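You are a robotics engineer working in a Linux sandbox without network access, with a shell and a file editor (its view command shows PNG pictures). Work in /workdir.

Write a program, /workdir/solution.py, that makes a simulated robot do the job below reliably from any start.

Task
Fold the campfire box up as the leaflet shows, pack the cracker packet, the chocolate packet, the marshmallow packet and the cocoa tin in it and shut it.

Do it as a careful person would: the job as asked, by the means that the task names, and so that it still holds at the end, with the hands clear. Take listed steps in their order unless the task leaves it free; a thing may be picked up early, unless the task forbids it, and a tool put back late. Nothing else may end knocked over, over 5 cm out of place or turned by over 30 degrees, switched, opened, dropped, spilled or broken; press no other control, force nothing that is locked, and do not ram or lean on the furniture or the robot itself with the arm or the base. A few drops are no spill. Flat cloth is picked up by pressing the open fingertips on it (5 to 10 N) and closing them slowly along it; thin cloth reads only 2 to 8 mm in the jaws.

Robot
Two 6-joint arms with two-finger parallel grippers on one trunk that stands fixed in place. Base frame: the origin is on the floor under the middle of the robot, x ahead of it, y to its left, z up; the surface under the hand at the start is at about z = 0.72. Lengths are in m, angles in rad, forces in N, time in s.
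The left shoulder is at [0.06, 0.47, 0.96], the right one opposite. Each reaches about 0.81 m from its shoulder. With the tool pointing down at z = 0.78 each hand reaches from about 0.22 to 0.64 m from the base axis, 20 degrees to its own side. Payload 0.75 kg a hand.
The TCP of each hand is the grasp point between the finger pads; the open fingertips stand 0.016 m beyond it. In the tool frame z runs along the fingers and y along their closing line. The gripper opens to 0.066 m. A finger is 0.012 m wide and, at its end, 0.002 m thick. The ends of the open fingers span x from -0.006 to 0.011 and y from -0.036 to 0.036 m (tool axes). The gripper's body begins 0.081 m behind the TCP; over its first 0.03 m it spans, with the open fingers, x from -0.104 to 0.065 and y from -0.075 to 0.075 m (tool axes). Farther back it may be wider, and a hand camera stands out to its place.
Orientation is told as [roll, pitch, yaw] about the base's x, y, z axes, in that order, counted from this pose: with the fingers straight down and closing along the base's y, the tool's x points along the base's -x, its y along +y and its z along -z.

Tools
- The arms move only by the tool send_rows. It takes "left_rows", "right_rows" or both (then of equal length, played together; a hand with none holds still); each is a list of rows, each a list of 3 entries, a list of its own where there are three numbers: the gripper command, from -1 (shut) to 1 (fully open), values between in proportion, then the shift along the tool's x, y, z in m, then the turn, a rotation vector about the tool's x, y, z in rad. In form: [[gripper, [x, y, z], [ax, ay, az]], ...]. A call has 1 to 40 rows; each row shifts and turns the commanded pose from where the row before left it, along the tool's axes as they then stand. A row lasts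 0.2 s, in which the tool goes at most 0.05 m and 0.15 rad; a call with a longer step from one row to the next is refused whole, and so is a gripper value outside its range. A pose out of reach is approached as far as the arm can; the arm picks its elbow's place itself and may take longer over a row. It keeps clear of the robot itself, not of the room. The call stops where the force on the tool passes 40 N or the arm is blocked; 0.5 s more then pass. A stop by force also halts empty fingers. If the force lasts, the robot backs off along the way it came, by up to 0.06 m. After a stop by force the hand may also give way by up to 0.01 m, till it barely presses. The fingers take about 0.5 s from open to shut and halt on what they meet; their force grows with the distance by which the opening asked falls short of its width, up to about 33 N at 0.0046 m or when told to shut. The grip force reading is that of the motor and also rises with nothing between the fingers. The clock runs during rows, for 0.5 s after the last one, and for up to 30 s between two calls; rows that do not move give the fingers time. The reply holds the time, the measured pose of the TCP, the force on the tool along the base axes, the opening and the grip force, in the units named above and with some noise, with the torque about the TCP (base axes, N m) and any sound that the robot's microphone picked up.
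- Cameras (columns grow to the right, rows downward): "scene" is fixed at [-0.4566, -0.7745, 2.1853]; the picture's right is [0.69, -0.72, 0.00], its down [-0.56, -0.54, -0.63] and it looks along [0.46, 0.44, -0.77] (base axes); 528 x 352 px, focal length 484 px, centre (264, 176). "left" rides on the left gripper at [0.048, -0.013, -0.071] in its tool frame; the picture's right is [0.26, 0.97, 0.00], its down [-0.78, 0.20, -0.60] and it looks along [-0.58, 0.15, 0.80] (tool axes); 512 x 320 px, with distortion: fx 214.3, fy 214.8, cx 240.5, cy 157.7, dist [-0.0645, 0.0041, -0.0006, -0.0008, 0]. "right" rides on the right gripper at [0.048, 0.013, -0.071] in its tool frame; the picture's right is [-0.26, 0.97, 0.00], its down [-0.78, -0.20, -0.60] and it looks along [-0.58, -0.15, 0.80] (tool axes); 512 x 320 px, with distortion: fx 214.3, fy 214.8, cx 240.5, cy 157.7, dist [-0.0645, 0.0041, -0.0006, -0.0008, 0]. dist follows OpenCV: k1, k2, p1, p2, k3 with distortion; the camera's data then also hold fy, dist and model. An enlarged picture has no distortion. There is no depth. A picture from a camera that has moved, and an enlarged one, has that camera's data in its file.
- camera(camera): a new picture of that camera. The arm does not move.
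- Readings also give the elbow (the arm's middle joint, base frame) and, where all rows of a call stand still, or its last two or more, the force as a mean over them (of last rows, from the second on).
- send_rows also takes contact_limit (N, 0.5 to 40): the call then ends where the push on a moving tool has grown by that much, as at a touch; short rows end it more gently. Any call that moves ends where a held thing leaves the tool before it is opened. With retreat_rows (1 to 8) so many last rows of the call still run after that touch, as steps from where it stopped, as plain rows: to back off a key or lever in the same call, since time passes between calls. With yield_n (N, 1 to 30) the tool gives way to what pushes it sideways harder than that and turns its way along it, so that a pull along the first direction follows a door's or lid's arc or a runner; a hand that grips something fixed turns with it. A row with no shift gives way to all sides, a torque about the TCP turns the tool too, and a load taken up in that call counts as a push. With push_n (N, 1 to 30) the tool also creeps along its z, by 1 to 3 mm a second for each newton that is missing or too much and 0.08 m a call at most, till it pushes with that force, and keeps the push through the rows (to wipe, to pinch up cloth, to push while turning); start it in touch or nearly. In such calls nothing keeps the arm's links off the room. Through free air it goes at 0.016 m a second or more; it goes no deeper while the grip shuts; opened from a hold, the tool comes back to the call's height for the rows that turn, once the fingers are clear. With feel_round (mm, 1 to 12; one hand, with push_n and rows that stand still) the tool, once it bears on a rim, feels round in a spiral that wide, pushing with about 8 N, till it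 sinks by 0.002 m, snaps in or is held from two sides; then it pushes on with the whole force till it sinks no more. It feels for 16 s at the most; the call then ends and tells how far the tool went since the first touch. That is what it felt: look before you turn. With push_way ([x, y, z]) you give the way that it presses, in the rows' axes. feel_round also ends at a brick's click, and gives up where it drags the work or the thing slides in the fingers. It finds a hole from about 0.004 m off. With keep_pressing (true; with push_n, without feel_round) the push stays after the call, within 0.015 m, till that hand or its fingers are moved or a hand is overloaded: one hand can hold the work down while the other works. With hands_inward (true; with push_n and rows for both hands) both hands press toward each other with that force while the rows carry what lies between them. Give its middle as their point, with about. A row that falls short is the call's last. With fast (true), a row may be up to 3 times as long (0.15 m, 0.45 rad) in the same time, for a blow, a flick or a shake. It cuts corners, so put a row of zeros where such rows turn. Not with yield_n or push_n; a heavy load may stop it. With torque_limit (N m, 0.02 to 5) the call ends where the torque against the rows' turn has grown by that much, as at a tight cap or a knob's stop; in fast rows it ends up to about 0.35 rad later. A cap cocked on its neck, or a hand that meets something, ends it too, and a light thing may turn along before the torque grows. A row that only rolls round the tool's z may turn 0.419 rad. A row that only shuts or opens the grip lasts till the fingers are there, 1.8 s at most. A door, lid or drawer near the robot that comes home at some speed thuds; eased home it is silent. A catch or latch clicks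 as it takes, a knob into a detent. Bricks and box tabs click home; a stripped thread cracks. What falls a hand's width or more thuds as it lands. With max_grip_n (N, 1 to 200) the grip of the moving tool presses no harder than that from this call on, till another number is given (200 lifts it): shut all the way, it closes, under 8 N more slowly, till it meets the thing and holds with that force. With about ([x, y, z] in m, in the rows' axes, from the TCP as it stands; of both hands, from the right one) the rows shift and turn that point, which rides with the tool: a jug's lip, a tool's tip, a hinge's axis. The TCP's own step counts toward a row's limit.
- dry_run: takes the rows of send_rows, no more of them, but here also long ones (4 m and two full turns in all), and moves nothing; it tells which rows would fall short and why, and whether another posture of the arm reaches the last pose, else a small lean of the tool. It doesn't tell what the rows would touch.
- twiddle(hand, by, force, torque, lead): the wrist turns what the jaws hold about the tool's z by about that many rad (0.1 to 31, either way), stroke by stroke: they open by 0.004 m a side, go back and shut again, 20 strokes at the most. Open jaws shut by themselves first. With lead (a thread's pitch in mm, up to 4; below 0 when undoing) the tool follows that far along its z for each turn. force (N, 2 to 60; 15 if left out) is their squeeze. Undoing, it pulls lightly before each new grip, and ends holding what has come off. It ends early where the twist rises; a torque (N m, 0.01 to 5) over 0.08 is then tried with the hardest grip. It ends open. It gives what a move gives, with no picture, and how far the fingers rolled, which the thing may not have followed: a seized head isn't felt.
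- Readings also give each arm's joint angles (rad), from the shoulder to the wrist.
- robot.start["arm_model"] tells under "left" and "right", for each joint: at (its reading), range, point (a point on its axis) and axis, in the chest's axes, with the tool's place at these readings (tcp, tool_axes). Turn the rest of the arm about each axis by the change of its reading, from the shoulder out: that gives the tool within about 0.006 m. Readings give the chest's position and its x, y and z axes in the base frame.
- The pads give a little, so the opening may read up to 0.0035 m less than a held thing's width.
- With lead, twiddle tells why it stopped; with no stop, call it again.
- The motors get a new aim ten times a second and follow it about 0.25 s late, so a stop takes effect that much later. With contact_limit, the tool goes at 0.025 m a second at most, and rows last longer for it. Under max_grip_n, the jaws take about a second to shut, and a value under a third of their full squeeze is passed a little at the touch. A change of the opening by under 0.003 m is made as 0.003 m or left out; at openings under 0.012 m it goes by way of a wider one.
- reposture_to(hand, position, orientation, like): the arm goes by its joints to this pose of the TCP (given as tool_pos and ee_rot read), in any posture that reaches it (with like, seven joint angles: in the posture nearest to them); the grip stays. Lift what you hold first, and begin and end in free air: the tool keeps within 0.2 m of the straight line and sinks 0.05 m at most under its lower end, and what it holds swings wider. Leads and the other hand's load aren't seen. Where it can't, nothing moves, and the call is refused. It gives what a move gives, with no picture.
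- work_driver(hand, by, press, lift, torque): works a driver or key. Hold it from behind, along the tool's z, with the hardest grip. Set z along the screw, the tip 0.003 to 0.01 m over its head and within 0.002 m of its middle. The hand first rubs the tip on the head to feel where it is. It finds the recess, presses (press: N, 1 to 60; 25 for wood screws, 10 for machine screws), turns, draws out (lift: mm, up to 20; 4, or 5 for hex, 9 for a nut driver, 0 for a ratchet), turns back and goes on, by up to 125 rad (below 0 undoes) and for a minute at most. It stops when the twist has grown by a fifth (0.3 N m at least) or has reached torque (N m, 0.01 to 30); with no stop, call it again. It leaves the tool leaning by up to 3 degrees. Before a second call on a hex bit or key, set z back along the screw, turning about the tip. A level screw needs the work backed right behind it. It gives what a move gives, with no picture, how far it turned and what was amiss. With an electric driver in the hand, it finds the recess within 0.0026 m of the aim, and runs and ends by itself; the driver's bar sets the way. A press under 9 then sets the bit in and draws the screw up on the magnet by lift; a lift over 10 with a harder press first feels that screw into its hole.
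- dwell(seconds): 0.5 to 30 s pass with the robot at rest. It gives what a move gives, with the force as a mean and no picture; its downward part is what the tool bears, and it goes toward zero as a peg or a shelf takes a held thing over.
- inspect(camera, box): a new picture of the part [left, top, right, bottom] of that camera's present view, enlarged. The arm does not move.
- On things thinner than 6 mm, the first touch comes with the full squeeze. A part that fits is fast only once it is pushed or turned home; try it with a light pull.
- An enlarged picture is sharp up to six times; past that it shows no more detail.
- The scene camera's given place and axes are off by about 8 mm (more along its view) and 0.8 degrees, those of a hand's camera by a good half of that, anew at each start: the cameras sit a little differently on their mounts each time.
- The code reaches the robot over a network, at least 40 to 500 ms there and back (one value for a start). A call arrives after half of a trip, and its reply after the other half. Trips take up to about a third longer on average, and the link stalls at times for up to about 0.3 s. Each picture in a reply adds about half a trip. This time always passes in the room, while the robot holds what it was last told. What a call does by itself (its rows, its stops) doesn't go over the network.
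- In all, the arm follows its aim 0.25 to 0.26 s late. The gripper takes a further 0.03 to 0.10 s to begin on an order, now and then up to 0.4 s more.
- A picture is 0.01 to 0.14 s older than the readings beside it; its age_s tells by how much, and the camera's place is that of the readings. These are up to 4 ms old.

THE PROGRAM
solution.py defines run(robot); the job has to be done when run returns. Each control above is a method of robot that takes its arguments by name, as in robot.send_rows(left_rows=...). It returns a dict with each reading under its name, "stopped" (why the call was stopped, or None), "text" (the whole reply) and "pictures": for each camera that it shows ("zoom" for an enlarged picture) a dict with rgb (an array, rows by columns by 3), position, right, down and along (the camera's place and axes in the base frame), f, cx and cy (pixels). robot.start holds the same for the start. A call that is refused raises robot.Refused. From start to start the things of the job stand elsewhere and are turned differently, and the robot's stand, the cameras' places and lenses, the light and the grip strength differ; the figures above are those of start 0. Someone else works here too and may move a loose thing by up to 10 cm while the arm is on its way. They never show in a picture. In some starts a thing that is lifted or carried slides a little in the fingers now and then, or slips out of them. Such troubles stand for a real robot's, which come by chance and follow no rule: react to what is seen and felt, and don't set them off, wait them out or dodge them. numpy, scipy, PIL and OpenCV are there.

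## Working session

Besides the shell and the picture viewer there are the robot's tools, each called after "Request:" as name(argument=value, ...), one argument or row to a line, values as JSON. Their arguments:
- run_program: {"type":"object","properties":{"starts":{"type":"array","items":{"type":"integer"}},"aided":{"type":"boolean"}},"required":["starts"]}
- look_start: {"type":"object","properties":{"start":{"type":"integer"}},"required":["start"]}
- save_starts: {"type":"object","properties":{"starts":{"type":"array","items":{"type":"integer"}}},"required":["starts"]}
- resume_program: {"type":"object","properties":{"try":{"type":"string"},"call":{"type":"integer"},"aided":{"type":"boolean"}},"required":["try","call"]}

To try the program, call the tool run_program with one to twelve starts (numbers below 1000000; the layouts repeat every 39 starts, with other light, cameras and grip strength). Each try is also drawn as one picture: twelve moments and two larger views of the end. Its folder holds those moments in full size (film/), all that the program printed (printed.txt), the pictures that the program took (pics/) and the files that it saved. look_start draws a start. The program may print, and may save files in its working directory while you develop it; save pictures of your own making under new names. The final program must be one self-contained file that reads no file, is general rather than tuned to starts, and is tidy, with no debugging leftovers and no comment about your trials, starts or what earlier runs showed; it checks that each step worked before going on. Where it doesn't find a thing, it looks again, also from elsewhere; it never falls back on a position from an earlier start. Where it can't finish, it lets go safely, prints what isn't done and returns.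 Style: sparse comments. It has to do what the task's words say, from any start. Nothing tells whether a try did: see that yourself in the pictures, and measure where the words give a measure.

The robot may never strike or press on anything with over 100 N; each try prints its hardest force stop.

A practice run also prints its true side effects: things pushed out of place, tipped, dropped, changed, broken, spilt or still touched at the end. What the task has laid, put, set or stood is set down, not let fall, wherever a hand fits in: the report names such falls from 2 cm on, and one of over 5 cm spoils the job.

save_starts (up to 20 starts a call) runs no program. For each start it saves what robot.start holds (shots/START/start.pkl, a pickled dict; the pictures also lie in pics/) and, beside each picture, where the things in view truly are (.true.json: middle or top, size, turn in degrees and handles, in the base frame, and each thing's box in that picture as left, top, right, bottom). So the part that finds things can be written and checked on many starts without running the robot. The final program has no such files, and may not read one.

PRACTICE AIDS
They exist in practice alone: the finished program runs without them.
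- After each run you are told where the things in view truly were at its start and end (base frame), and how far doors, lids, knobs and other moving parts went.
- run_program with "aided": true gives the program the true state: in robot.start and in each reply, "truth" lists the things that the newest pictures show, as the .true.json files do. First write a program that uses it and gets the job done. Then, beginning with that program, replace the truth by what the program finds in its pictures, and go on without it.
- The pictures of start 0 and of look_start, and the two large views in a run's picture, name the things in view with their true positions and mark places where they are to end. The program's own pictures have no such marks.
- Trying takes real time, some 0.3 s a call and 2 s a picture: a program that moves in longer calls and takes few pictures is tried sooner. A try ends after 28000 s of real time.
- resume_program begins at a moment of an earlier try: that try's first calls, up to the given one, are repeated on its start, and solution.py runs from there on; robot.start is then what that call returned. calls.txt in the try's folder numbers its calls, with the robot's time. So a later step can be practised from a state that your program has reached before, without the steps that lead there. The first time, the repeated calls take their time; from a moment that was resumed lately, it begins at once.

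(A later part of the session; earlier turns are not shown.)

View /tmp/a.png

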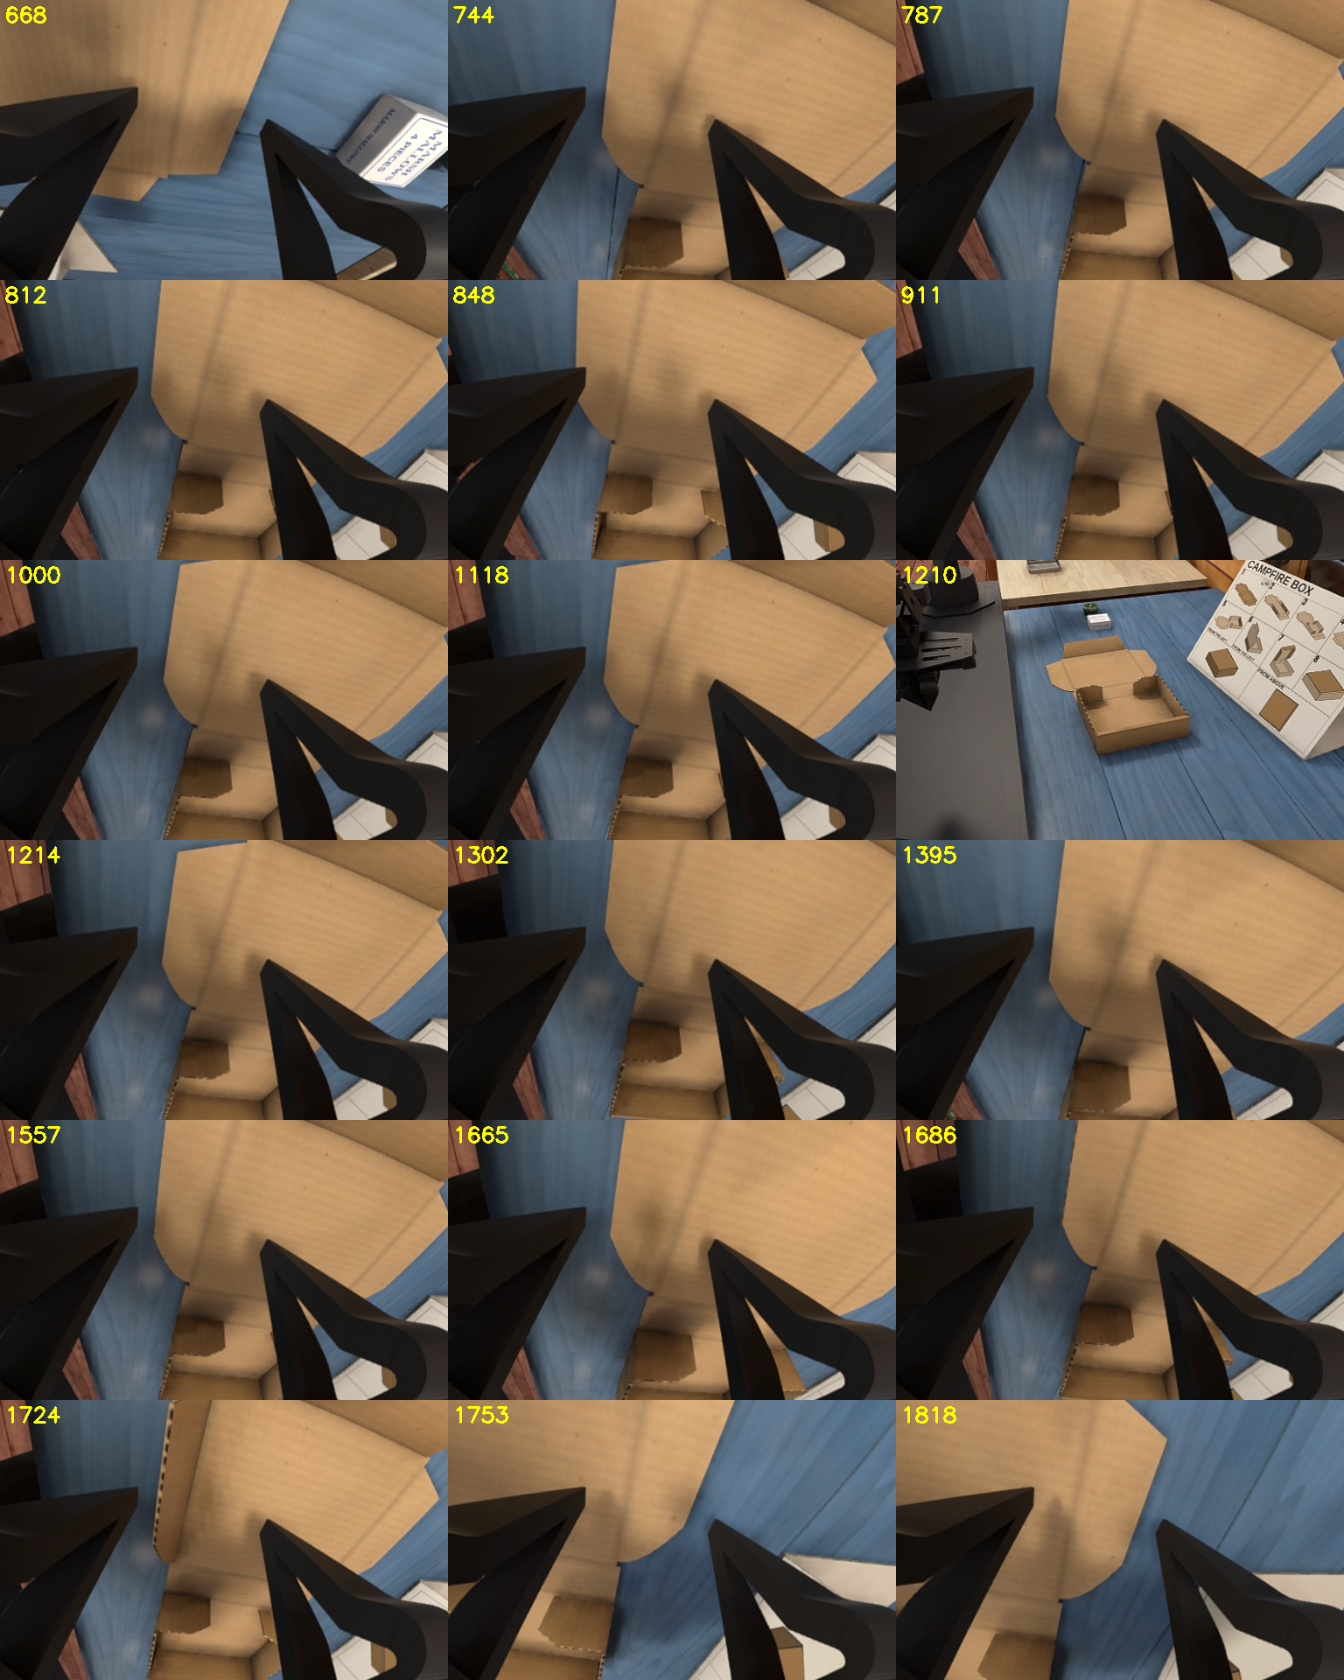

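```bash
cd /workdir && ls && cat src/j_job.py
```

```text
dev
pics
runs
shots
solution.py
src
start0
class Folder(Scout):
    def station(self, y):
        return np.array([0.395, y * self.lidward, 0 if self.lidward > 0 else np.pi])

    def stance(self, kind, crease, alongs, poses, arms=None, hindrance=lambda stance: 0):
        options = []
        for arm in arms or self.arms.values():
            for along in alongs:
                for lean in (0, 8, -8, 16, -16, 24, -24, 32, -32):
                    for flip in (1, -1):
                        stance = kind(self, arm, crease, along, lean, flip)
                        wrist = abs(arm.solve(*stance.pose(0, 0, 0, 0)[:2])[5])
                        cost = 0.002 * abs(lean) + 0.004 * wrist + 0.0002 * abs(along - alongs[0]) + 0.02 * (arm not in self.out)
                        options.append((cost, arm, poses(stance), stance))
        return roomiest(options, hindrance)

    def lever(self, crease):
        width, alongs, top, _ = FOLDS[kind_of(crease)]
        card = self.obstacles(crease, *children(crease))

        def poses(lever):
            lever.plan(width, self.world.angle(crease), top)
            return lever.outline()

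        return self.stance(Lever, crease, alongs, poses, None, lambda lever: crowding(lever.outline(), card))

    def fold(self, crease, enough, station):
        width, _, top, torque = FOLDS[kind_of(crease)]
        world, angles, drift, ease, spare, before = self.world, [self.world.angle(crease)], 0.003, 0, 0, -np.inf
        self.shift(station, 2)
        for squeeze in (12, 14, 10, 16) * 5:
            lever = self.lever(crease)
            arm = lever.arm
            self.alone(arm)
            self.travel(arm, *lever.pose(lever.heel, 30 if max(angles) < 5 else 62, 0, 66)[:3], clear=0.07)
            if not self.sighted(arm, crease, angles, drift):
                continue
            angle = world.angle(crease)
            angles, drift = [angle], 0.004
            if angle > enough:
                return
            if self.shift(station, 2):
                continue
            spare, before = (spare + 2) % 6 if angle < min(before + 2, 45) else spare, angle
            try:
                lever.plan(width, angle, top, ease, spare)
                lever.go(lever.pose(lever.heel, 30 if angle < 5 else 55, 0, 66), step=0.02)
                likely, drift = lever.work(torque, squeeze), 0.008
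            except Stopped:
                self.withdraw(arm, 66)
                likely, drift, ease = max(angle, 0.6 * (lever.reached - 5)), 0.02, (ease + 2) % 6
            angles = [likely, *np.arange(max(0, angle - 4), likely + 15, 12)]
            world.expect(crease, likely)
            if kind_of(crease) == 'side' and likely > 70:
                for ear in children(crease):
                    world.expect(ear, *((-26, 13) if likely > 85 else (0, 4)))
        raise Failed(f'cannot fold {crease}')

    def shift(self, goal, slack=1):
        """Slides the box to the goal by one of its standing sides; True if it had to."""
        world = self.world
        for attempt in range(7):
            start = world['box']
            way = np.r_[goal[:2] - start[:2], wrap(goal[2] - start[2])]
            if (np.abs(way) < np.multiply((0.008, 0.015, 0.04), 1 + 0.2 * attempt if attempt else slack)).all():
                return attempt > 0
            options, standing = [], [side for side in SIDES if world.angle(side) > 45]
            arms, z = [self.front_arm] * (world.angle('back') > 20), 33 if min(map(world.angle, standing), default=0) > 60 else 26
            if not standing and abs(DRAG_X - start[0]) > 0.05:
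                self.drag(np.array([DRAG_X - start[0], 0, 0]))
                continue
            for side in standing:
                for part in (1, 0.6, 0.3):
                    with suppress(Failed):
                        poses = lambda s: pinch(s, z)[:2] + [carried(pinch(s, z)[-1], start, way * part * t) for t in (0.5, 1)]
                        card = self.obstacles(side, *children(side))
                        options.append((self.stance(Stance, side, FOLDS['side'][1], poses, arms, lambda s: crowding(pinch(s, z)[1:2], card)), part))
                        break
            if not options:
                return attempt > 0
            s, part = max(options, key=lambda option: option[1] - abs(option[0].lean) / 200)
            self.alone(s.arm)
            self.travel(s.arm, *pinch(s, z)[0][:3], clear=0.07)
            if not self.sighted(s.arm, drift=0.005):
                continue
            start, way, held = world['box'], way * part + start - world['box'], pinch(s, z)[-1]
            # A leaning side springs back on release and shoves the box inward.
            far = way + s.frame()[1] * 0.0007 * z * max(0, np.tan(rad(90 - world.angle(('side', s.way[0])))))
            with suppress(Stopped):
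                s.go(*pinch(s, z), step=0.012, max_grip_n=20)
                s.go(*[carried(raised(held, 0.002), start, far * t) for t in np.linspace(0, 1, 6)], carried(held, start, far), step=0.012)
            world.guess('box', start + np.r_[(s.arm.pose()[0] - carried(held, start, far)[0])[:2], 0] + way, 0.006)
            self.unpinch(s, z)
            self.sighted(s.arm, drift=0.008)
        return True

    def drag(self, way):
        """Slides the flat blank under the fingertips."""
        world = self.world
        arm = self.arms[HANDS[int(world.point(0, 40)[1] < 0)]]
        self.alone(arm)
        self.hold(arm, [(0, 40)], [], way)
        self.lift_off(arm)
        world.guess('box', world['box'] + 0.8 * way, 0.004)
        self.park(arm)
        self.sighted(None, drift=0.012)

    def unpinch(self, s, *how):
        with suppress(Slipped):
            s.go(pinch(s, *how)[-1])
        s.go(*pinch(s, *how)[::-1], step=0.012, max_grip_n=200)

    def attitude(self, arm, paths, hindrance):
        """The best of the paths that paths(R) lists for tool axes R."""
        out, options = unit((paths(DOWN_AXES)[0][0][0] - arm.kin.S) * [1, 1, 0]), []
        for lean, swing in [(0, 0)] + [(lean, swing) for lean in (12, 23, 33, 40) for swing in (0, 35, -35, 70, -70)]:
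            for spin in range(-135, 136, 45):
                for k, path in enumerate(paths(tilted(rz(rad(swing)) @ out, lean, rz(rad(spin)) @ -out))):
                    options.append((0.001 * lean + 0.0001 * abs(spin) + 0.01 * k, arm, path[::max(1, len(path) // 3)], path))
        return roomiest(options, hindrance)

    def hold(self, arm, spots, work, way=FREE):
        """Pins the box to the table with shut fingertips, out of the way of the other hand's poses, and moves it so far."""
        card = self.obstacles()
        (p, R, _), _ = self.attitude(arm, lambda R: [[(self.world.point(*spot, 4) + d, R, -1) for d in (0, way)] for spot in spots],
                                     lambda path: crowding(path, card) + meeting(path[0], work))
        self.travel(arm, p + UP * 0.01, R, -1, 0.085)
        self.go({arm: [(p, R, -1, -UP * 16), (p + way,)]}, 0.005)

    def lift_off(self, arm):
        self.go({arm: [(*arm.pose(), None, FREE), (arm.pose()[0] + UP * 0.02,)]}, 0.01)

    def clamp(self, arm, side, alongs, avoid):
        """Pinches a side upright and presses it on the table."""
        card = self.obstacles(side)
        s = self.stance(Stance, side, alongs, lambda s: pinch(s, 20, 8)[:2] + pinch(s, 20)[-1:], [arm],
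                        lambda s: 2 * max(0, 0.09 - clearance(pinch(s, 20)[-1], avoid)) + crowding(pinch(s, 20, 8)[1::4], card))
        self.travel(arm, *pinch(s, 20, 8)[0][:3], 0.075)
        if self.sighted(arm, side, [self.world.angle(side)], 0.005):
            s.go(*pinch(s, 20, 8), s.pose(0, 20, 0, 0, 0, push=(0, -12)), step=0.01, max_grip_n=200)
            return s

    def tuck(self, ear):
        side, end = ear[1], -1 if ear[0] == 'front ear' else 1
        arm, other = (self.lid_arm, self.front_arm)[::end]
        at = lambda a, z=48: self.world.point(side * (91.5 - 36 * cs(a)[1] + 11 * cs(a)[0]),
                                              end * (83.3 + 36 * cs(a)[0] + 11 * cs(a)[1]), z)
        self.alone(other)
        s = self.clamp(other, ('side', side), [-end * y for y in (55, 40, 25)], np.linspace(at(165), at(165, 220), 8))
        if s is None:
            return
        held, card = (*other.pose(), -1), self.obstacles(ear, ('side', side))
        sweep = [at(a) for a in (*np.linspace(self.world.angle(ear) - 30, 170, 15), 170, 140)] + [at(130, 85)]
        path = self.attitude(arm, lambda R: [[(p + 0.016 * R[:, 2], R, -1) for p in sweep]],
                             lambda path: meeting(held, path[7::3]) + crowding(path[::3], card))
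        self.travel(arm, *path[0], 0.075)
        self.go({arm: path[1:-2]}, 0.008)
        self.go({arm: path[-2:]}, 0.01)
        self.world.expect(ear, 90, 8)
        self.park(arm)
        self.unpinch(s, 20, 8)

    def roll_in(self):
        """The toe lifts the front; then the heel rolls the inner wall over the ears while the toe backs the front wall."""
        world, arm = self.world, self.front_arm
        flat, curled = world.angle('front') < 25, world.angle('top') + world.angle('inner') > 50
        if flat:
            self.fold('top', 7 - world.angle('inner'), self.station(-0.01))

        def lift(s):
            spots = [(u, 3.5) for u in (118, 106, 97)] + [profile((84, a)) for a in (9, 20, 34, 48, 62, 76, 88)]
            return [s.pose(u, z, -44, 66, 1) for u, z in (spots if flat else [(75, 25)] + [profile((38, a)) for a in (40, 60, 75, 84)])]

        def roll(s):
            """Of two creases in a row the softer takes all the fold, unless the push is close to the first."""
            path = [s.pose(*profile(leg), -43, 20) for leg in ((78, 32), (76, 48), (73, 62), (70, 76))]
            for top, inner, tilt, r, toe in ((0, 0, -40, 12, 18), (18, 6, -35, 9, 18), (40, 12, -30, 8, 18), (58, 18, -25, 9, 18),
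                                             (74, 20, -20, 11, 16), (85, 20, -15, 13, 14), (84, 24, -12, 24, 11), (84, 28, -8, 30, 7),
                                             (85, 35, -5, 30, 3)):
                u, z = profile((49.9, 91), (6.8, top), (r, inner))
                push = np.multiply(cs(181 + top + inner), 8 * (top > 0 and r < 18))
                path.append(s.pose(u, z, tilt, max(20, (toe - u) / cs(tilt)[0]), push=push))
            return path

        low = lambda s: [s.pose(3, z, 0, 37, 1) for z in (75, 50, 13)]
        s = self.stance(Stance, 'front', [0], lambda s: (lift(s) + roll(s))[::3] + low(s), [arm])
        self.park(arm)
        self.hold(self.lid_arm, [(0, 30), (0, 45)], roll(s)[6::2] + lift(s)[-1:] + low(s))
        standing = world.angle('front') > 80
        self.travel(arm, *(low if standing else lift)(s)[0][:3], 0.06)
        self.confirm(arm)
        self.trace({arm: [s.pose(9, z, 0, 43, 1) for z in (60, 45)] if standing else lift(s)}, max_grip_n=200)
        if not curled:
            s.go(*[s.pose(*profile((84, a)), -44, 66, 1) for a in (70, 50, 35)], s.pose(150, 60, -44, 66, 1),
                 s.pose(110, 50, -43, 26), step=0.015)
        if not standing:
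            self.trace({arm: roll(s)[10 * curled:]})
        self.seat_tabs(s)
        self.lift_off(self.lid_arm)
        self.park(self.lid_arm)

    def seat_tabs(self, s):
        """Pinches the double wall shut, lifting the tabs if they drag on the base, and draws them down into their slots."""
        arm, lag, steps = s.arm, 0, [(31, 32), (25, 28), (19, 24), (14, 24), (13, 0)]

        def draw(pull):
            u, z, _ = s.finger(1)
            with suppress(Slipped):
                s.go(s.pose(u, z + np.sign(pull + 1), 0, arm.opening, 1, 0, (0, pull)))

        for left in (2, 1, 0):
            for z, opening in steps:
                with suppress(Slipped):
                    s.go(s.pose(3, z - lag, 0, arm.opening, 1, arm.asked()))
                lag = np.clip(lag + 0.7 * (s.finger(1)[1] - z), 0, 12)
                with suppress(Slipped):
                    self.grip(arm, opening)
            for pull in (0, 4, 8, 12):
                if arm.opening > 10.5:
                    draw(pull)
                    with suppress(Slipped):
                        self.grip(arm, 0)
            if arm.opening <= 10.5 or not left:
                break
            draw(0)
            with suppress(Slipped):
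                self.grip(arm, 26)
            lag, steps = 0, steps[-3:]
        for pull in (0, -6, -12, -18, -22, 0):
            draw(pull)
        u, z, _ = s.finger(0)
        s.go(s.pose(u, z + 3, 0, 34, 0), s.pose(u, 85, 0, 34, 0))

    def latch(self):
        """Presses the front wall's top down, so that its tabs click into the slots."""
        world, arm = self.world, self.front_arm
        top = lambda z: world.point(0, -81.5, z)
        R = self.attitude(arm, lambda R: [[(top(70), R, -1)]],
                          lambda path: abs(path[0][1][:, 0] @ world.way(1, 0)) + path[0][1][2, 2] + 1)[0][1]
        self.travel(arm, top(68), R, -1, 0.07)
        self.confirm(arm)
        self.trace({arm: [(top(z), R, -1) for z in (64, 60)]})
        for press in (0, 8, 16, 23):
            self.go({arm: [(top(54), R, -1, -UP * press)]}, 0.005)
        self.lift_off(arm)

    def steady(self, avoid):
        """Bears on the front wall's top from outside, clear of the lid's swing."""
        pose = lambda s, z, push=(0, 0): s.pose(-3.5, z, -38, 0, 0, push=push)
        s = self.stance(Stance, 'front', [0, 25, -25], lambda s: [pose(s, 70), pose(s, 52)], [self.front_arm],
                        lambda s: crowding([pose(s, 52)], avoid))
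        self.travel(s.arm, *pose(s, 68)[:3], 0.075)
        self.confirm(s.arm)
        self.trace({s.arm: [pose(s, 63), pose(s, 58)]})
        s.go(pose(s, 52), pose(s, 52, (-2, -12)))
        return s

    def raise_lid(self):
        """Lifts the lid by its flap, so that the back wall takes a set and stays off the table."""
        flap = self.world.angle('flap')

        def grasp(s, back, r, opening):
            return s.pose(*profile((212.9, back), (r, flap), proud=0), min(back + flap - 90, 21), opening, 0)

        poses = lambda s: [grasp(s, 0, 62, 34), grasp(s, 0, 27, 34), grasp(s, 25, 27, 0), grasp(s, 72, 27, 0)]
        s = self.stance(Stance, 'back', [0, 30, -30], poses, [self.lid_arm])
        self.travel(s.arm, *poses(s)[0][:3], 0.06)
        self.confirm(s.arm)
        s.go(*poses(s)[:2], step=0.01)
        self.grip(s.arm, 0, 12)
        with suppress(Slipped):
            s.go(*[grasp(s, back, 27, 0) for back in (10, 20, 30, 40, 50, 61, 72, 60, 48, 38)], step=0.015)
        s.go(grasp(s, 33, 30, 50), grasp(s, 33, 70, 50), step=0.015, max_grip_n=200)

    def lay_lid(self, holder):
        """The shut tips crease the back wall upright; then the heel lays the lid over, till the toe backs the wall."""

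        def sweep(s):
            path = [s.pose(*(profile((213, back), proud=0) - np.multiply(cs(69), 35)).clip(10), -44, 0) for back in (8, 16, 25, 35, 45, 57, 69)]
            path += [s.pose(u, z, -50, opening) for u, z, opening in ((48, 150, 35), (38, 120, 66), (31, 95, 66), (58, 55, 0), (58, 18, 0))]
            path += [s.pose(*profile((45, back)), -50, 0, push=np.multiply(cs(back + 90), 3)) for back in (20, 34, 48, 62, 76, 88)]
            path += [s.pose(10, 75, -44, 30), s.pose(5, 104, -44, 66)]
            return path + [s.pose(*profile((50, 90.5), (min(56, 43 / cs(lid)[1]), lid)), -44, 66) for lid in (6, 15, 25, 35, 43, 50, 56, 60)]

        s = self.stance(Stance, 'back', [0], lambda s: sweep(s)[::2] + [s.pose(-45, 62, -44, 66)], [self.lid_arm])
        self.travel(s.arm, *s.pose(265, 40, -44, 0)[:3], 0.19)
        self.trace({s.arm: sweep(s)}, limit=17)
        self.trace({holder.arm: [holder.pose(u, z, -38, 0, 0) for u, z in ((-3.5, 54), (-3.5, 59), (4, 63), (30, 70))]})
        holder.go(holder.pose(70, 85, -38, 40, 0), step=0.015)
        self.trace({s.arm: [s.pose(-45, z, -44, 66) for z in (75, 73, 73)]})
        return s

    def tuck_flap(self, s):
        """One fingertip bends the flap in and draws it down behind the front wall, while the other hand backs the box."""
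        world, arm = self.world, self.front_arm
        heel = lambda lid, push=0: s.pose(-45.5, 53 + 45.5 * np.tan(rad(90 - lid)), -44, 66, push=(-push, 0))

        def tip(t, lid, flap, push=0, off=0):
            return t.pose(*profile((50, 90), (162.9, lid), (28, flap), proud=2.5 + off), 25, 0, 0,
                          push=np.multiply(cs(180 + lid + flap), push))

        for crease, angle in (('back', 89), ('lid', 66)):
            world.expect(crease, angle, 3)
        self.confirm(arm, 0.005)
        self.trace({s.arm: [heel(66)] * 2})
        rest = world.angle('flap')
        t = self.stance(Stance, 'back', [0, 20, -20], lambda t: [tip(t, 66, rest, 0, 25), tip(t, 80, 98), tip(t, 75, 0)], [arm])
        t.go(t.pose(-245, 135, 25, 0, 0), tip(t, 66, rest, 0, 22), step=0.02)
        steps = [(66 + 3.5 * f, rest + (106 - rest) * f, 4.5 * f) for f in (0, 0.3, 0.6, 0.85, 1, 1)]
        steps += [(lid, 177 - lid, 4.5) for lid in (72, 75, 77.5, 80)] + [(80, 97, 0)]
        self.trace({arm: [tip(t, *step) for step in steps], s.arm: [heel(lid - 1, push) for lid, _, push in steps]})
        t.go(tip(t, 79, 97, 0, 12), t.pose(-178, 105, 25, 0, 0), t.pose(-148, 100, 25, 0, 0), step=0.012)
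        self.trace({arm: [t.pose(-148, z, 25, 0, 0) for z in (75, 61, 56, 54.5)]})
        self.withdraw(s.arm, 0, 0.04)
        self.take(self.robot.dwell(seconds=10))
        self.lift_off(arm)


def pinch(s, z, out=14):
    """Poses that come down astride a standing wall, even one that leans out, and shut on it upright."""
    return [s.pose(out * t, height, 0, (30 + 2 * out) * t, 0) for t, height in ((1, 75), (1, z), (0.7, z), (0.4, z), (0.1, z), (0, z))]


def raised(pose, by):
    return (pose[0] + UP * by, *pose[1:])


def profile(*legs, proud=1.5):
    """Where a run of (length, fold) panels ends on the card's outer face, as u and z from its first crease."""
    end, angle = np.array([0, 1.5]), 0
    for length, fold in legs:
        angle += fold
        end = end + np.multiply(cs(angle), length)
    return end + np.multiply(cs(angle - 90), proud)


def crowding(poses, points):
    least = min(clearance(pose, points) for pose in poses)
    return 30 * max(0, 0.009 - least) + (least < 0.001)


def meeting(pose, others):
    least = min((gap(pose, other) for other in others), default=1)
    return 5 * max(0, 0.03 - least) + 60 * max(0, 0.008 - least)


def carried(pose, place, way):
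    """The pose, moved along with a thing at this place that goes this way (x, y, yaw)."""
    centre, turn = np.r_[place[:2], 0], rz(way[2])
    return (centre + turn @ (pose[0] - centre) + np.r_[way[:2], 0], turn @ pose[1], *pose[2:])


def kind_of(crease):
    return crease[0] if isinstance(crease, tuple) else crease


def children(crease):
    return [name for name, panel in PANELS.items() if panel[1] == crease]


DRAG_X = 0.405
SIDES, FRONT, LID = (('side', -1), ('side', 1)), ('front', 'top', 'inner'), ('back', 'lid', 'flap')
FOLDS = {'top': (54.4, (0,), 26, 0), 'side': (50.2, (0, 30, -30, 55, -55), 139, 0.47),
         'wing': (42, (235, 260, 210), 150, 0), 'flap': (42, (0, 30, -30), 108, 0)}
```

```bash
cd /workdir && cat src/h_lever.py src/m_job.py src/z_run.py
```

```text
def tilted(toward, degrees, x):
    """Tool axes with the fingers pointing down and by so much toward a level direction."""
    c, s = cs(degrees)
    return frame(toward * s - UP * c, x)


def roomiest(options, hindrance=lambda choice: 0, worst=np.inf):
    """Of (cost, arm, poses, choice) options, the choice that leaves its arm room at the least cost and hindrance."""
    best = -worst, None
    for cost, arm, poses, choice in sorted(options, key=lambda option: option[0]):
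        if 0.12 - cost <= best[0]:
            break
        room = min(arm.room(poses), 0.12)
        if room > 0 and room - cost > best[0]:
            best = max(best, (room - cost - hindrance(choice), choice), key=lambda m: m[0])
    if best[1] is None:
        raise Failed('no pose within reach')
    return best[1]


class Stance:
    """A hand's poses in a plane across a crease: u (mm) toward the flat panel's free edge, z up from the table.

    The heel is the finger on the crease's inner side, the toe the outer one; roll (degrees) lifts the toe."""

    def __init__(self, rig, arm, crease, along, lean, flip):
        self.rig, self.arm, self.lean, self.flip = rig, arm, lean, flip
        _, _, at, self.way = PANELS[crease]
        self.at = at * [1000, 1000, 0] + np.abs(self.way[[1, 0, 2]]) * along
        self.load = 0

    def frame(self):
        out = self.rig.world.way(*self.way)
        return self.rig.world.point(*self.at), out, np.cross(out, UP)

    def pose(self, u, z, roll, opening, finger=-1, grip=None, push=(0, 0)):
        origin, out, axis = self.frame()
        turn = rv(axis * rad(roll))
        z += 1 + 5 * abs(cs(self.lean)[1]) * cs(roll)[0]
        tip = origin + (out * u + UP * z - finger * turn @ out * opening / 2) / 1000
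        return (tip, turn @ tilted(axis, self.lean, axis * self.flip), jaws(opening if grip is None else grip),
                out * push[0] + UP * (push[1] - self.load))

    def finger(self, which=-1):
        """Where the heel (-1) or the toe (1) is now, as u, z and roll."""
        origin, out, _ = self.frame()
        p, R = self.arm.pose()
        across = R[:, 1] * np.sign(R[:, 1] @ out)
        tip = (p - origin) * 1000 + which * across * self.arm.opening / 2
        roll = np.degrees(np.arctan2(across[2], across @ out))
        return tip @ out, tip[2] - 1 - 5 * abs(R[2, 0]), roll

    def go(self, *points, press=None, step=0.006, **options):
        self.rig.go({self.arm: points}, step, 0.06, **options)
        if press:
            self.load = float(np.clip(self.load + 0.4 * (press - self.arm.force[2]), 0.6 * press, 1.35 * press))


class Lever(Stance):
    """Folds a panel with one hand: the heel pins the parent panel while the toe takes the free edge up and over."""

    def plan(self, width, rest, top, ease=0, spare=0):
        self.width, self.rest, self.top, self.reached = width, rest, top, 0
        self.heel = np.clip(width * cs(rest)[0] + 1.5 * cs(rest)[1] - 62.5 + spare + 2 * (width < 45), -width - 4, -8)
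        self.press = 23 - ease if rest < 5 else 21 - ease / 2 if rest > 60 else 18
        self.most = min(top, 34) if rest < 5 else min(top, 38, np.degrees(np.arcsin(min(1, 0.64 * width / -self.heel))))

    def outline(self):
        return [self.pose(self.heel, z, roll, opening) for z, roll, opening in
                ((55, 0, 66), (3, -3, 66), (3, self.most / 2, 58), (3, self.most, 20), (3, self.most, 66))]

    def seat(self):
        """On a flat panel the toe lands on the table first, and the hand rolls till the heel takes the load over."""
        flat = self.rest < 5
        self.roll = -3.8 if flat else 0
        self.aim = self.heel
        for z in [self.width * cs(self.rest)[1] + 10] * (5 <= self.rest < 50) + [9]:
            self.go(self.pose(self.aim, z, self.roll, 66))
            self.aim += self.heel - self.finger()[0]
        self.go(self.pose(self.aim, 3, self.roll, 66))
        self.load = self.press - 7 * flat
        for _ in range(7):
            self.go(self.pose(self.aim, 3, self.roll, 66), press=self.press)
            twist = (self.arm.torque - np.cross(TIP * self.arm.pose()[1][:, 2], self.arm.force)) @ self.frame()[2]
            if flat and twist > -0.1:
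                self.roll += 0.7
            elif abs(self.arm.force[2] - self.press) < 5:
                break

    def move(self, roll, opening):
        before, was = self.roll, self.arm.opening
        self.roll = roll
        self.go(*[self.pose(self.aim, 3, before + (roll - before) * t, was + (opening - was) * t, grip=self.arm.asked())
                  for t in (0.5, 1)], press=self.press)

    def prise(self, squeeze):
        """The edge sticks on the toe's pad and is carried up by the roll, till it is steep enough to slide."""
        flat = self.rest < 5
        for _ in range(4):
            opening = self.arm.opening
            self.move(self.roll, opening - 4 * (self.arm.squeeze < 6))
            self.rig.grip(self.arm, opening - 7.5, squeeze)
            if self.arm.opening > opening - 4.5 and self.arm.squeeze > squeeze - 2:
                break
        for roll in np.unique(np.minimum((10, 19, 27, 38), self.most)):
            opening = self.arm.opening
            self.move(roll, opening - 1)
            slant = np.degrees(np.arcsin(cs(self.rest)[1] - self.heel * cs(roll)[1] / self.width))
            self.reached = roll + slant
            if slant > 33:
                return True
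            self.rig.grip(self.arm, max(12, self.arm.opening - 7), squeeze if roll < 19 else min(squeeze, 11))
            if flat and self.arm.opening < opening - 7.5:
                break

    def push(self):
        """The edge slides along the pad, and the closing toe lays the panel over."""
        start = max(self.rest, self.reached)
        for angle in np.linspace(start, self.top, max(0, int((self.top - start) / 11 + 2)))[1:]:
            h, roll = -self.finger()[0], np.clip(angle - 58, min(self.roll, 20), self.most)
            c, s = cs(angle - roll)
            edge, tip = self.width * c + 1.5 * s + h * cs(roll)[0], (h * cs(angle)[1] + 1.5 * cs(angle)[0] + 1.5) / s
            opening = np.clip(edge if c > 0.05 else min(edge, tip), max(12, self.arm.opening - 11), 66)
            self.move(roll, min(opening, self.arm.opening))
            try:
                self.rig.grip(self.arm, min(opening, self.arm.asked()), 14)
            except Slipped:
                if angle < 120:
                    raise
                break
            self.reached = angle
            if opening < 12.5 or self.arm.opening > opening + 1 and angle > 120:
                break

    def flatten(self, torque):
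        """The toe alone bears down on the panel."""
        for self.roll in (30, 22, 16, 14):
            u, z, _ = self.finger(1)
            self.go(self.pose(u - 2, z - 3, self.roll, self.arm.opening, 1, self.arm.asked(), (-2, 0)),
                    press=np.clip(1000 * torque / -u, 19, 25))

    def work(self, torque, squeeze):
        """Card springs back, so the panel is laid far over and held till its crease takes a set; gives the likely rest."""
        self.seat()
        if self.rest >= 33 or self.prise(squeeze if self.rest < 5 else 9):
            self.push()
            if self.finger(1)[0] < -0.3 * self.width:
                if torque:
                    self.flatten(torque)
                self.rig.take(self.rig.robot.dwell(seconds=20))
                self.reached = 163
        self.let_go()
        return max(self.rest, 0.6 * (self.reached - 12))

    def let_go(self):
        """A tip that is lifted at a slant can take the card with it, so the hand rolls back first."""
        heel, opening, self.load = self.finger()[0], self.arm.opening, 9
        self.go(*[self.pose(heel, 3, self.roll, d) for d in np.linspace(opening, 66, int((66 - opening) / 5) + 2)],
                *[self.pose(heel, 3, roll, 66) for roll in np.linspace(self.roll, min(self.roll, 14), 4)[1:]], step=0.01)
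        heel, self.load, self.roll = self.finger()[0], 0, min(self.roll, 14)
        self.go(self.pose(heel, 3, self.roll, 66), self.pose(heel + 4, 25, self.roll, 66), step=0.01)
class Job(Packer):
    def make_room(self):
        world = self.world
        start, sides, middle = world['box'], self.station(-0.115), self.station(-0.01)
        start[2] = sides[2] + wrap(start[2] - sides[2])
        blank = lambda places: cKDTree(np.vstack([edge_points(pose_panels(place, ()))[::3, :2] for place in places]))
        keep_off = [(blank([*np.linspace(start, sides, 12), (DRAG_X, *start[1:])]), 0.02),
                    (blank(np.linspace(sides, middle, 6)), 0.05)]
        for _ in range(3):
            for name in ITEMS:
                self.clear_away(name, keep_off)

    def raise_sides(self):
        sides, station = sorted(SIDES, key=lambda side: self.world.way(side[1], 0)[0]), self.station(-0.115)

        def awkwardness(side):
            try:
                return abs(self.lever(side).lean) + 10 * sides.index(side)
            except Failed:
                return np.inf

        self.shift(station, 2)
        self.fold(min(sides, key=awkwardness), 50, station)
        for side in sides:
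            self.fold(side, 83, station)

    def tuck_ears(self):
        for end, kind in ((-1, 'front ear'), (1, 'back ear')):
            ears = [(kind, -1), (kind, 1)]
            for _ in range(4):
                for ear in ears:
                    if self.world.angle(ear) < 45:
                        self.shift(self.station(-0.01), 2)
                        self.tuck(ear)
                view = self.overlook(end)
                self.world.follow(view, 0.003, least=0.7)
                for ear in ears:
                    if not self.vacant(view, ear, 0.4, **{kind: -4}):
                        self.world.expect(ear, 0, 15)
                if all(self.world.angle(ear) > 45 for ear in ears):
                    break
            else:
                raise Failed(f'a {kind} stands out')

    def front_stands(self):
        world, view = self.world, self.overlook(-1)
        standing, sprung = (90, 82, 98), [(3, 5, 8), (37, 3, 11), (52, 25, 25), (52, 50, 35), (52, 35, 60)]
        world.choose(self.whole_box(), 'box', [partial(world.suppose, FRONT, state, 7, drift)
                                               for state in (standing, *sprung) for drift in (0.004, 0.02)])
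        world.suppose(FRONT, standing, 2)
        if self.vacant(view, 'front', 0.65, front=50):
            return True
        if not world.follow(view, 0.005, FRONT, sprung, 7):
            world.suppose(FRONT, (52, 40, 50), 12)
        return False

    def lock_front(self):
        for _ in range(4):
            if not (self.clicks and self.world.angle('front') > 80):
                self.shift(self.station(-0.01), 2)
                try:
                    self.roll_in()
                except Stopped:
                    self.let_go()
            if self.front_stands():
                self.latch()
                if self.clicks:
                    return self.world.suppose(FRONT, (90, 90, 89), 0)
                self.front_stands()
        raise Failed('the tabs do not click home')

    def crease_lid(self):
        self.fold('flap', 48, self.station(-0.01))
        for side in (-1, 1):
            self.fold(('wing', side), 88, self.station(-0.01))

    def fill(self):
        world, station = self.world, self.station(-0.01)
        self.shift(station)
        for name in SLOTS:
            self.pack(name, station)
        self.park_all()
        view = self.whole_box()
        if world.follow(view, 0.003):
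            self.take_stock(view)
        if not all(self.packed(name, 2) for name in SLOTS):
            raise Failed('the things do not lie clear of the lid')

    def is_shut(self):
        world, flap = self.world, min(self.world.angle('flap'), 60)
        states = [(89, 92, 87)] + [(*state, flap) for state in ((0, 0), (14, 0), (35, 8), (52, 25), (52, 42), (72, 52), (85, 70))]
        seen = lambda view: any(world.follow(view, drift, LID, states, 6, 0.88) for drift in (0.004, 0.025))
        fold = lambda: world.angle('back') + world.angle('lid')
        self.park_all()
        sure = seen(self.whole_box())
        if not sure or fold() > 150:
            sure |= seen(self.look_from(*self.lookouts(world.point(0, -150))[0]))
            self.park_all()
        if not sure:
            raise Failed('cannot make out the lid')
        return fold() > 174

    def shut(self):
        world = self.world
        if self.is_shut():
            return
        self.shift(self.station(-0.01), 2)
        self.park_all()
        others = [name for name in PANELS if name not in ('lid', 'flap')]
        holder = self.steady(np.vstack([self.obstacles(*others, back=90, lid=angle) for angle in range(30, 66, 5)]))
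        if world.angle('back') < 8:
            self.raise_lid()
        self.tuck_flap(self.lay_lid(holder))
        if not self.is_shut():
            raise Failed('the lid does not stay shut')

    def let_go(self):
        """Takes both hands off the work."""
        for arm in list(self.out):
            with suppress(Failed):
                self.grip(arm, arm.opening + 10)
            with suppress(Failed):
                self.withdraw(arm)
        for arm in list(self.out) * 2:
            with suppress(Failed):
                if arm in self.out:
                    self.park(arm)

    def attempt(self, step):
        """Tries a step up to four times; gives what went wrong the last time, if anything."""
        for _ in range(4):
            try:
                return step(self)
            except Exception as error:
                trouble = error
                if not isinstance(error, Failed): import traceback; print(traceback.format_exc())  # dev
                print('NOTE trouble', step.__name__, repr(error))  # dev
            self.let_go()
            with suppress(Failed):
                self.sighted(None, drift=0.008)
        return trouble


STEPS = {'finding the things': Job.survey, 'making room': Job.make_room, 'raising the sides': Job.raise_sides,
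         'turning the ears in': Job.tuck_ears, 'locking the front wall': Job.lock_front,
         'creasing the wings and the flap': Job.crease_lid, 'packing': Job.fill, 'shutting the lid': Job.shut}
def run(robot):
    job = Job(robot)
    for done, step in enumerate(STEPS.values()):
        trouble = job.attempt(step)
        if trouble:
            print(f'Stopped: {trouble}. Not done: {", ".join(list(STEPS)[done:])}.')
            return
    print('The box is folded, packed and shut.')
```

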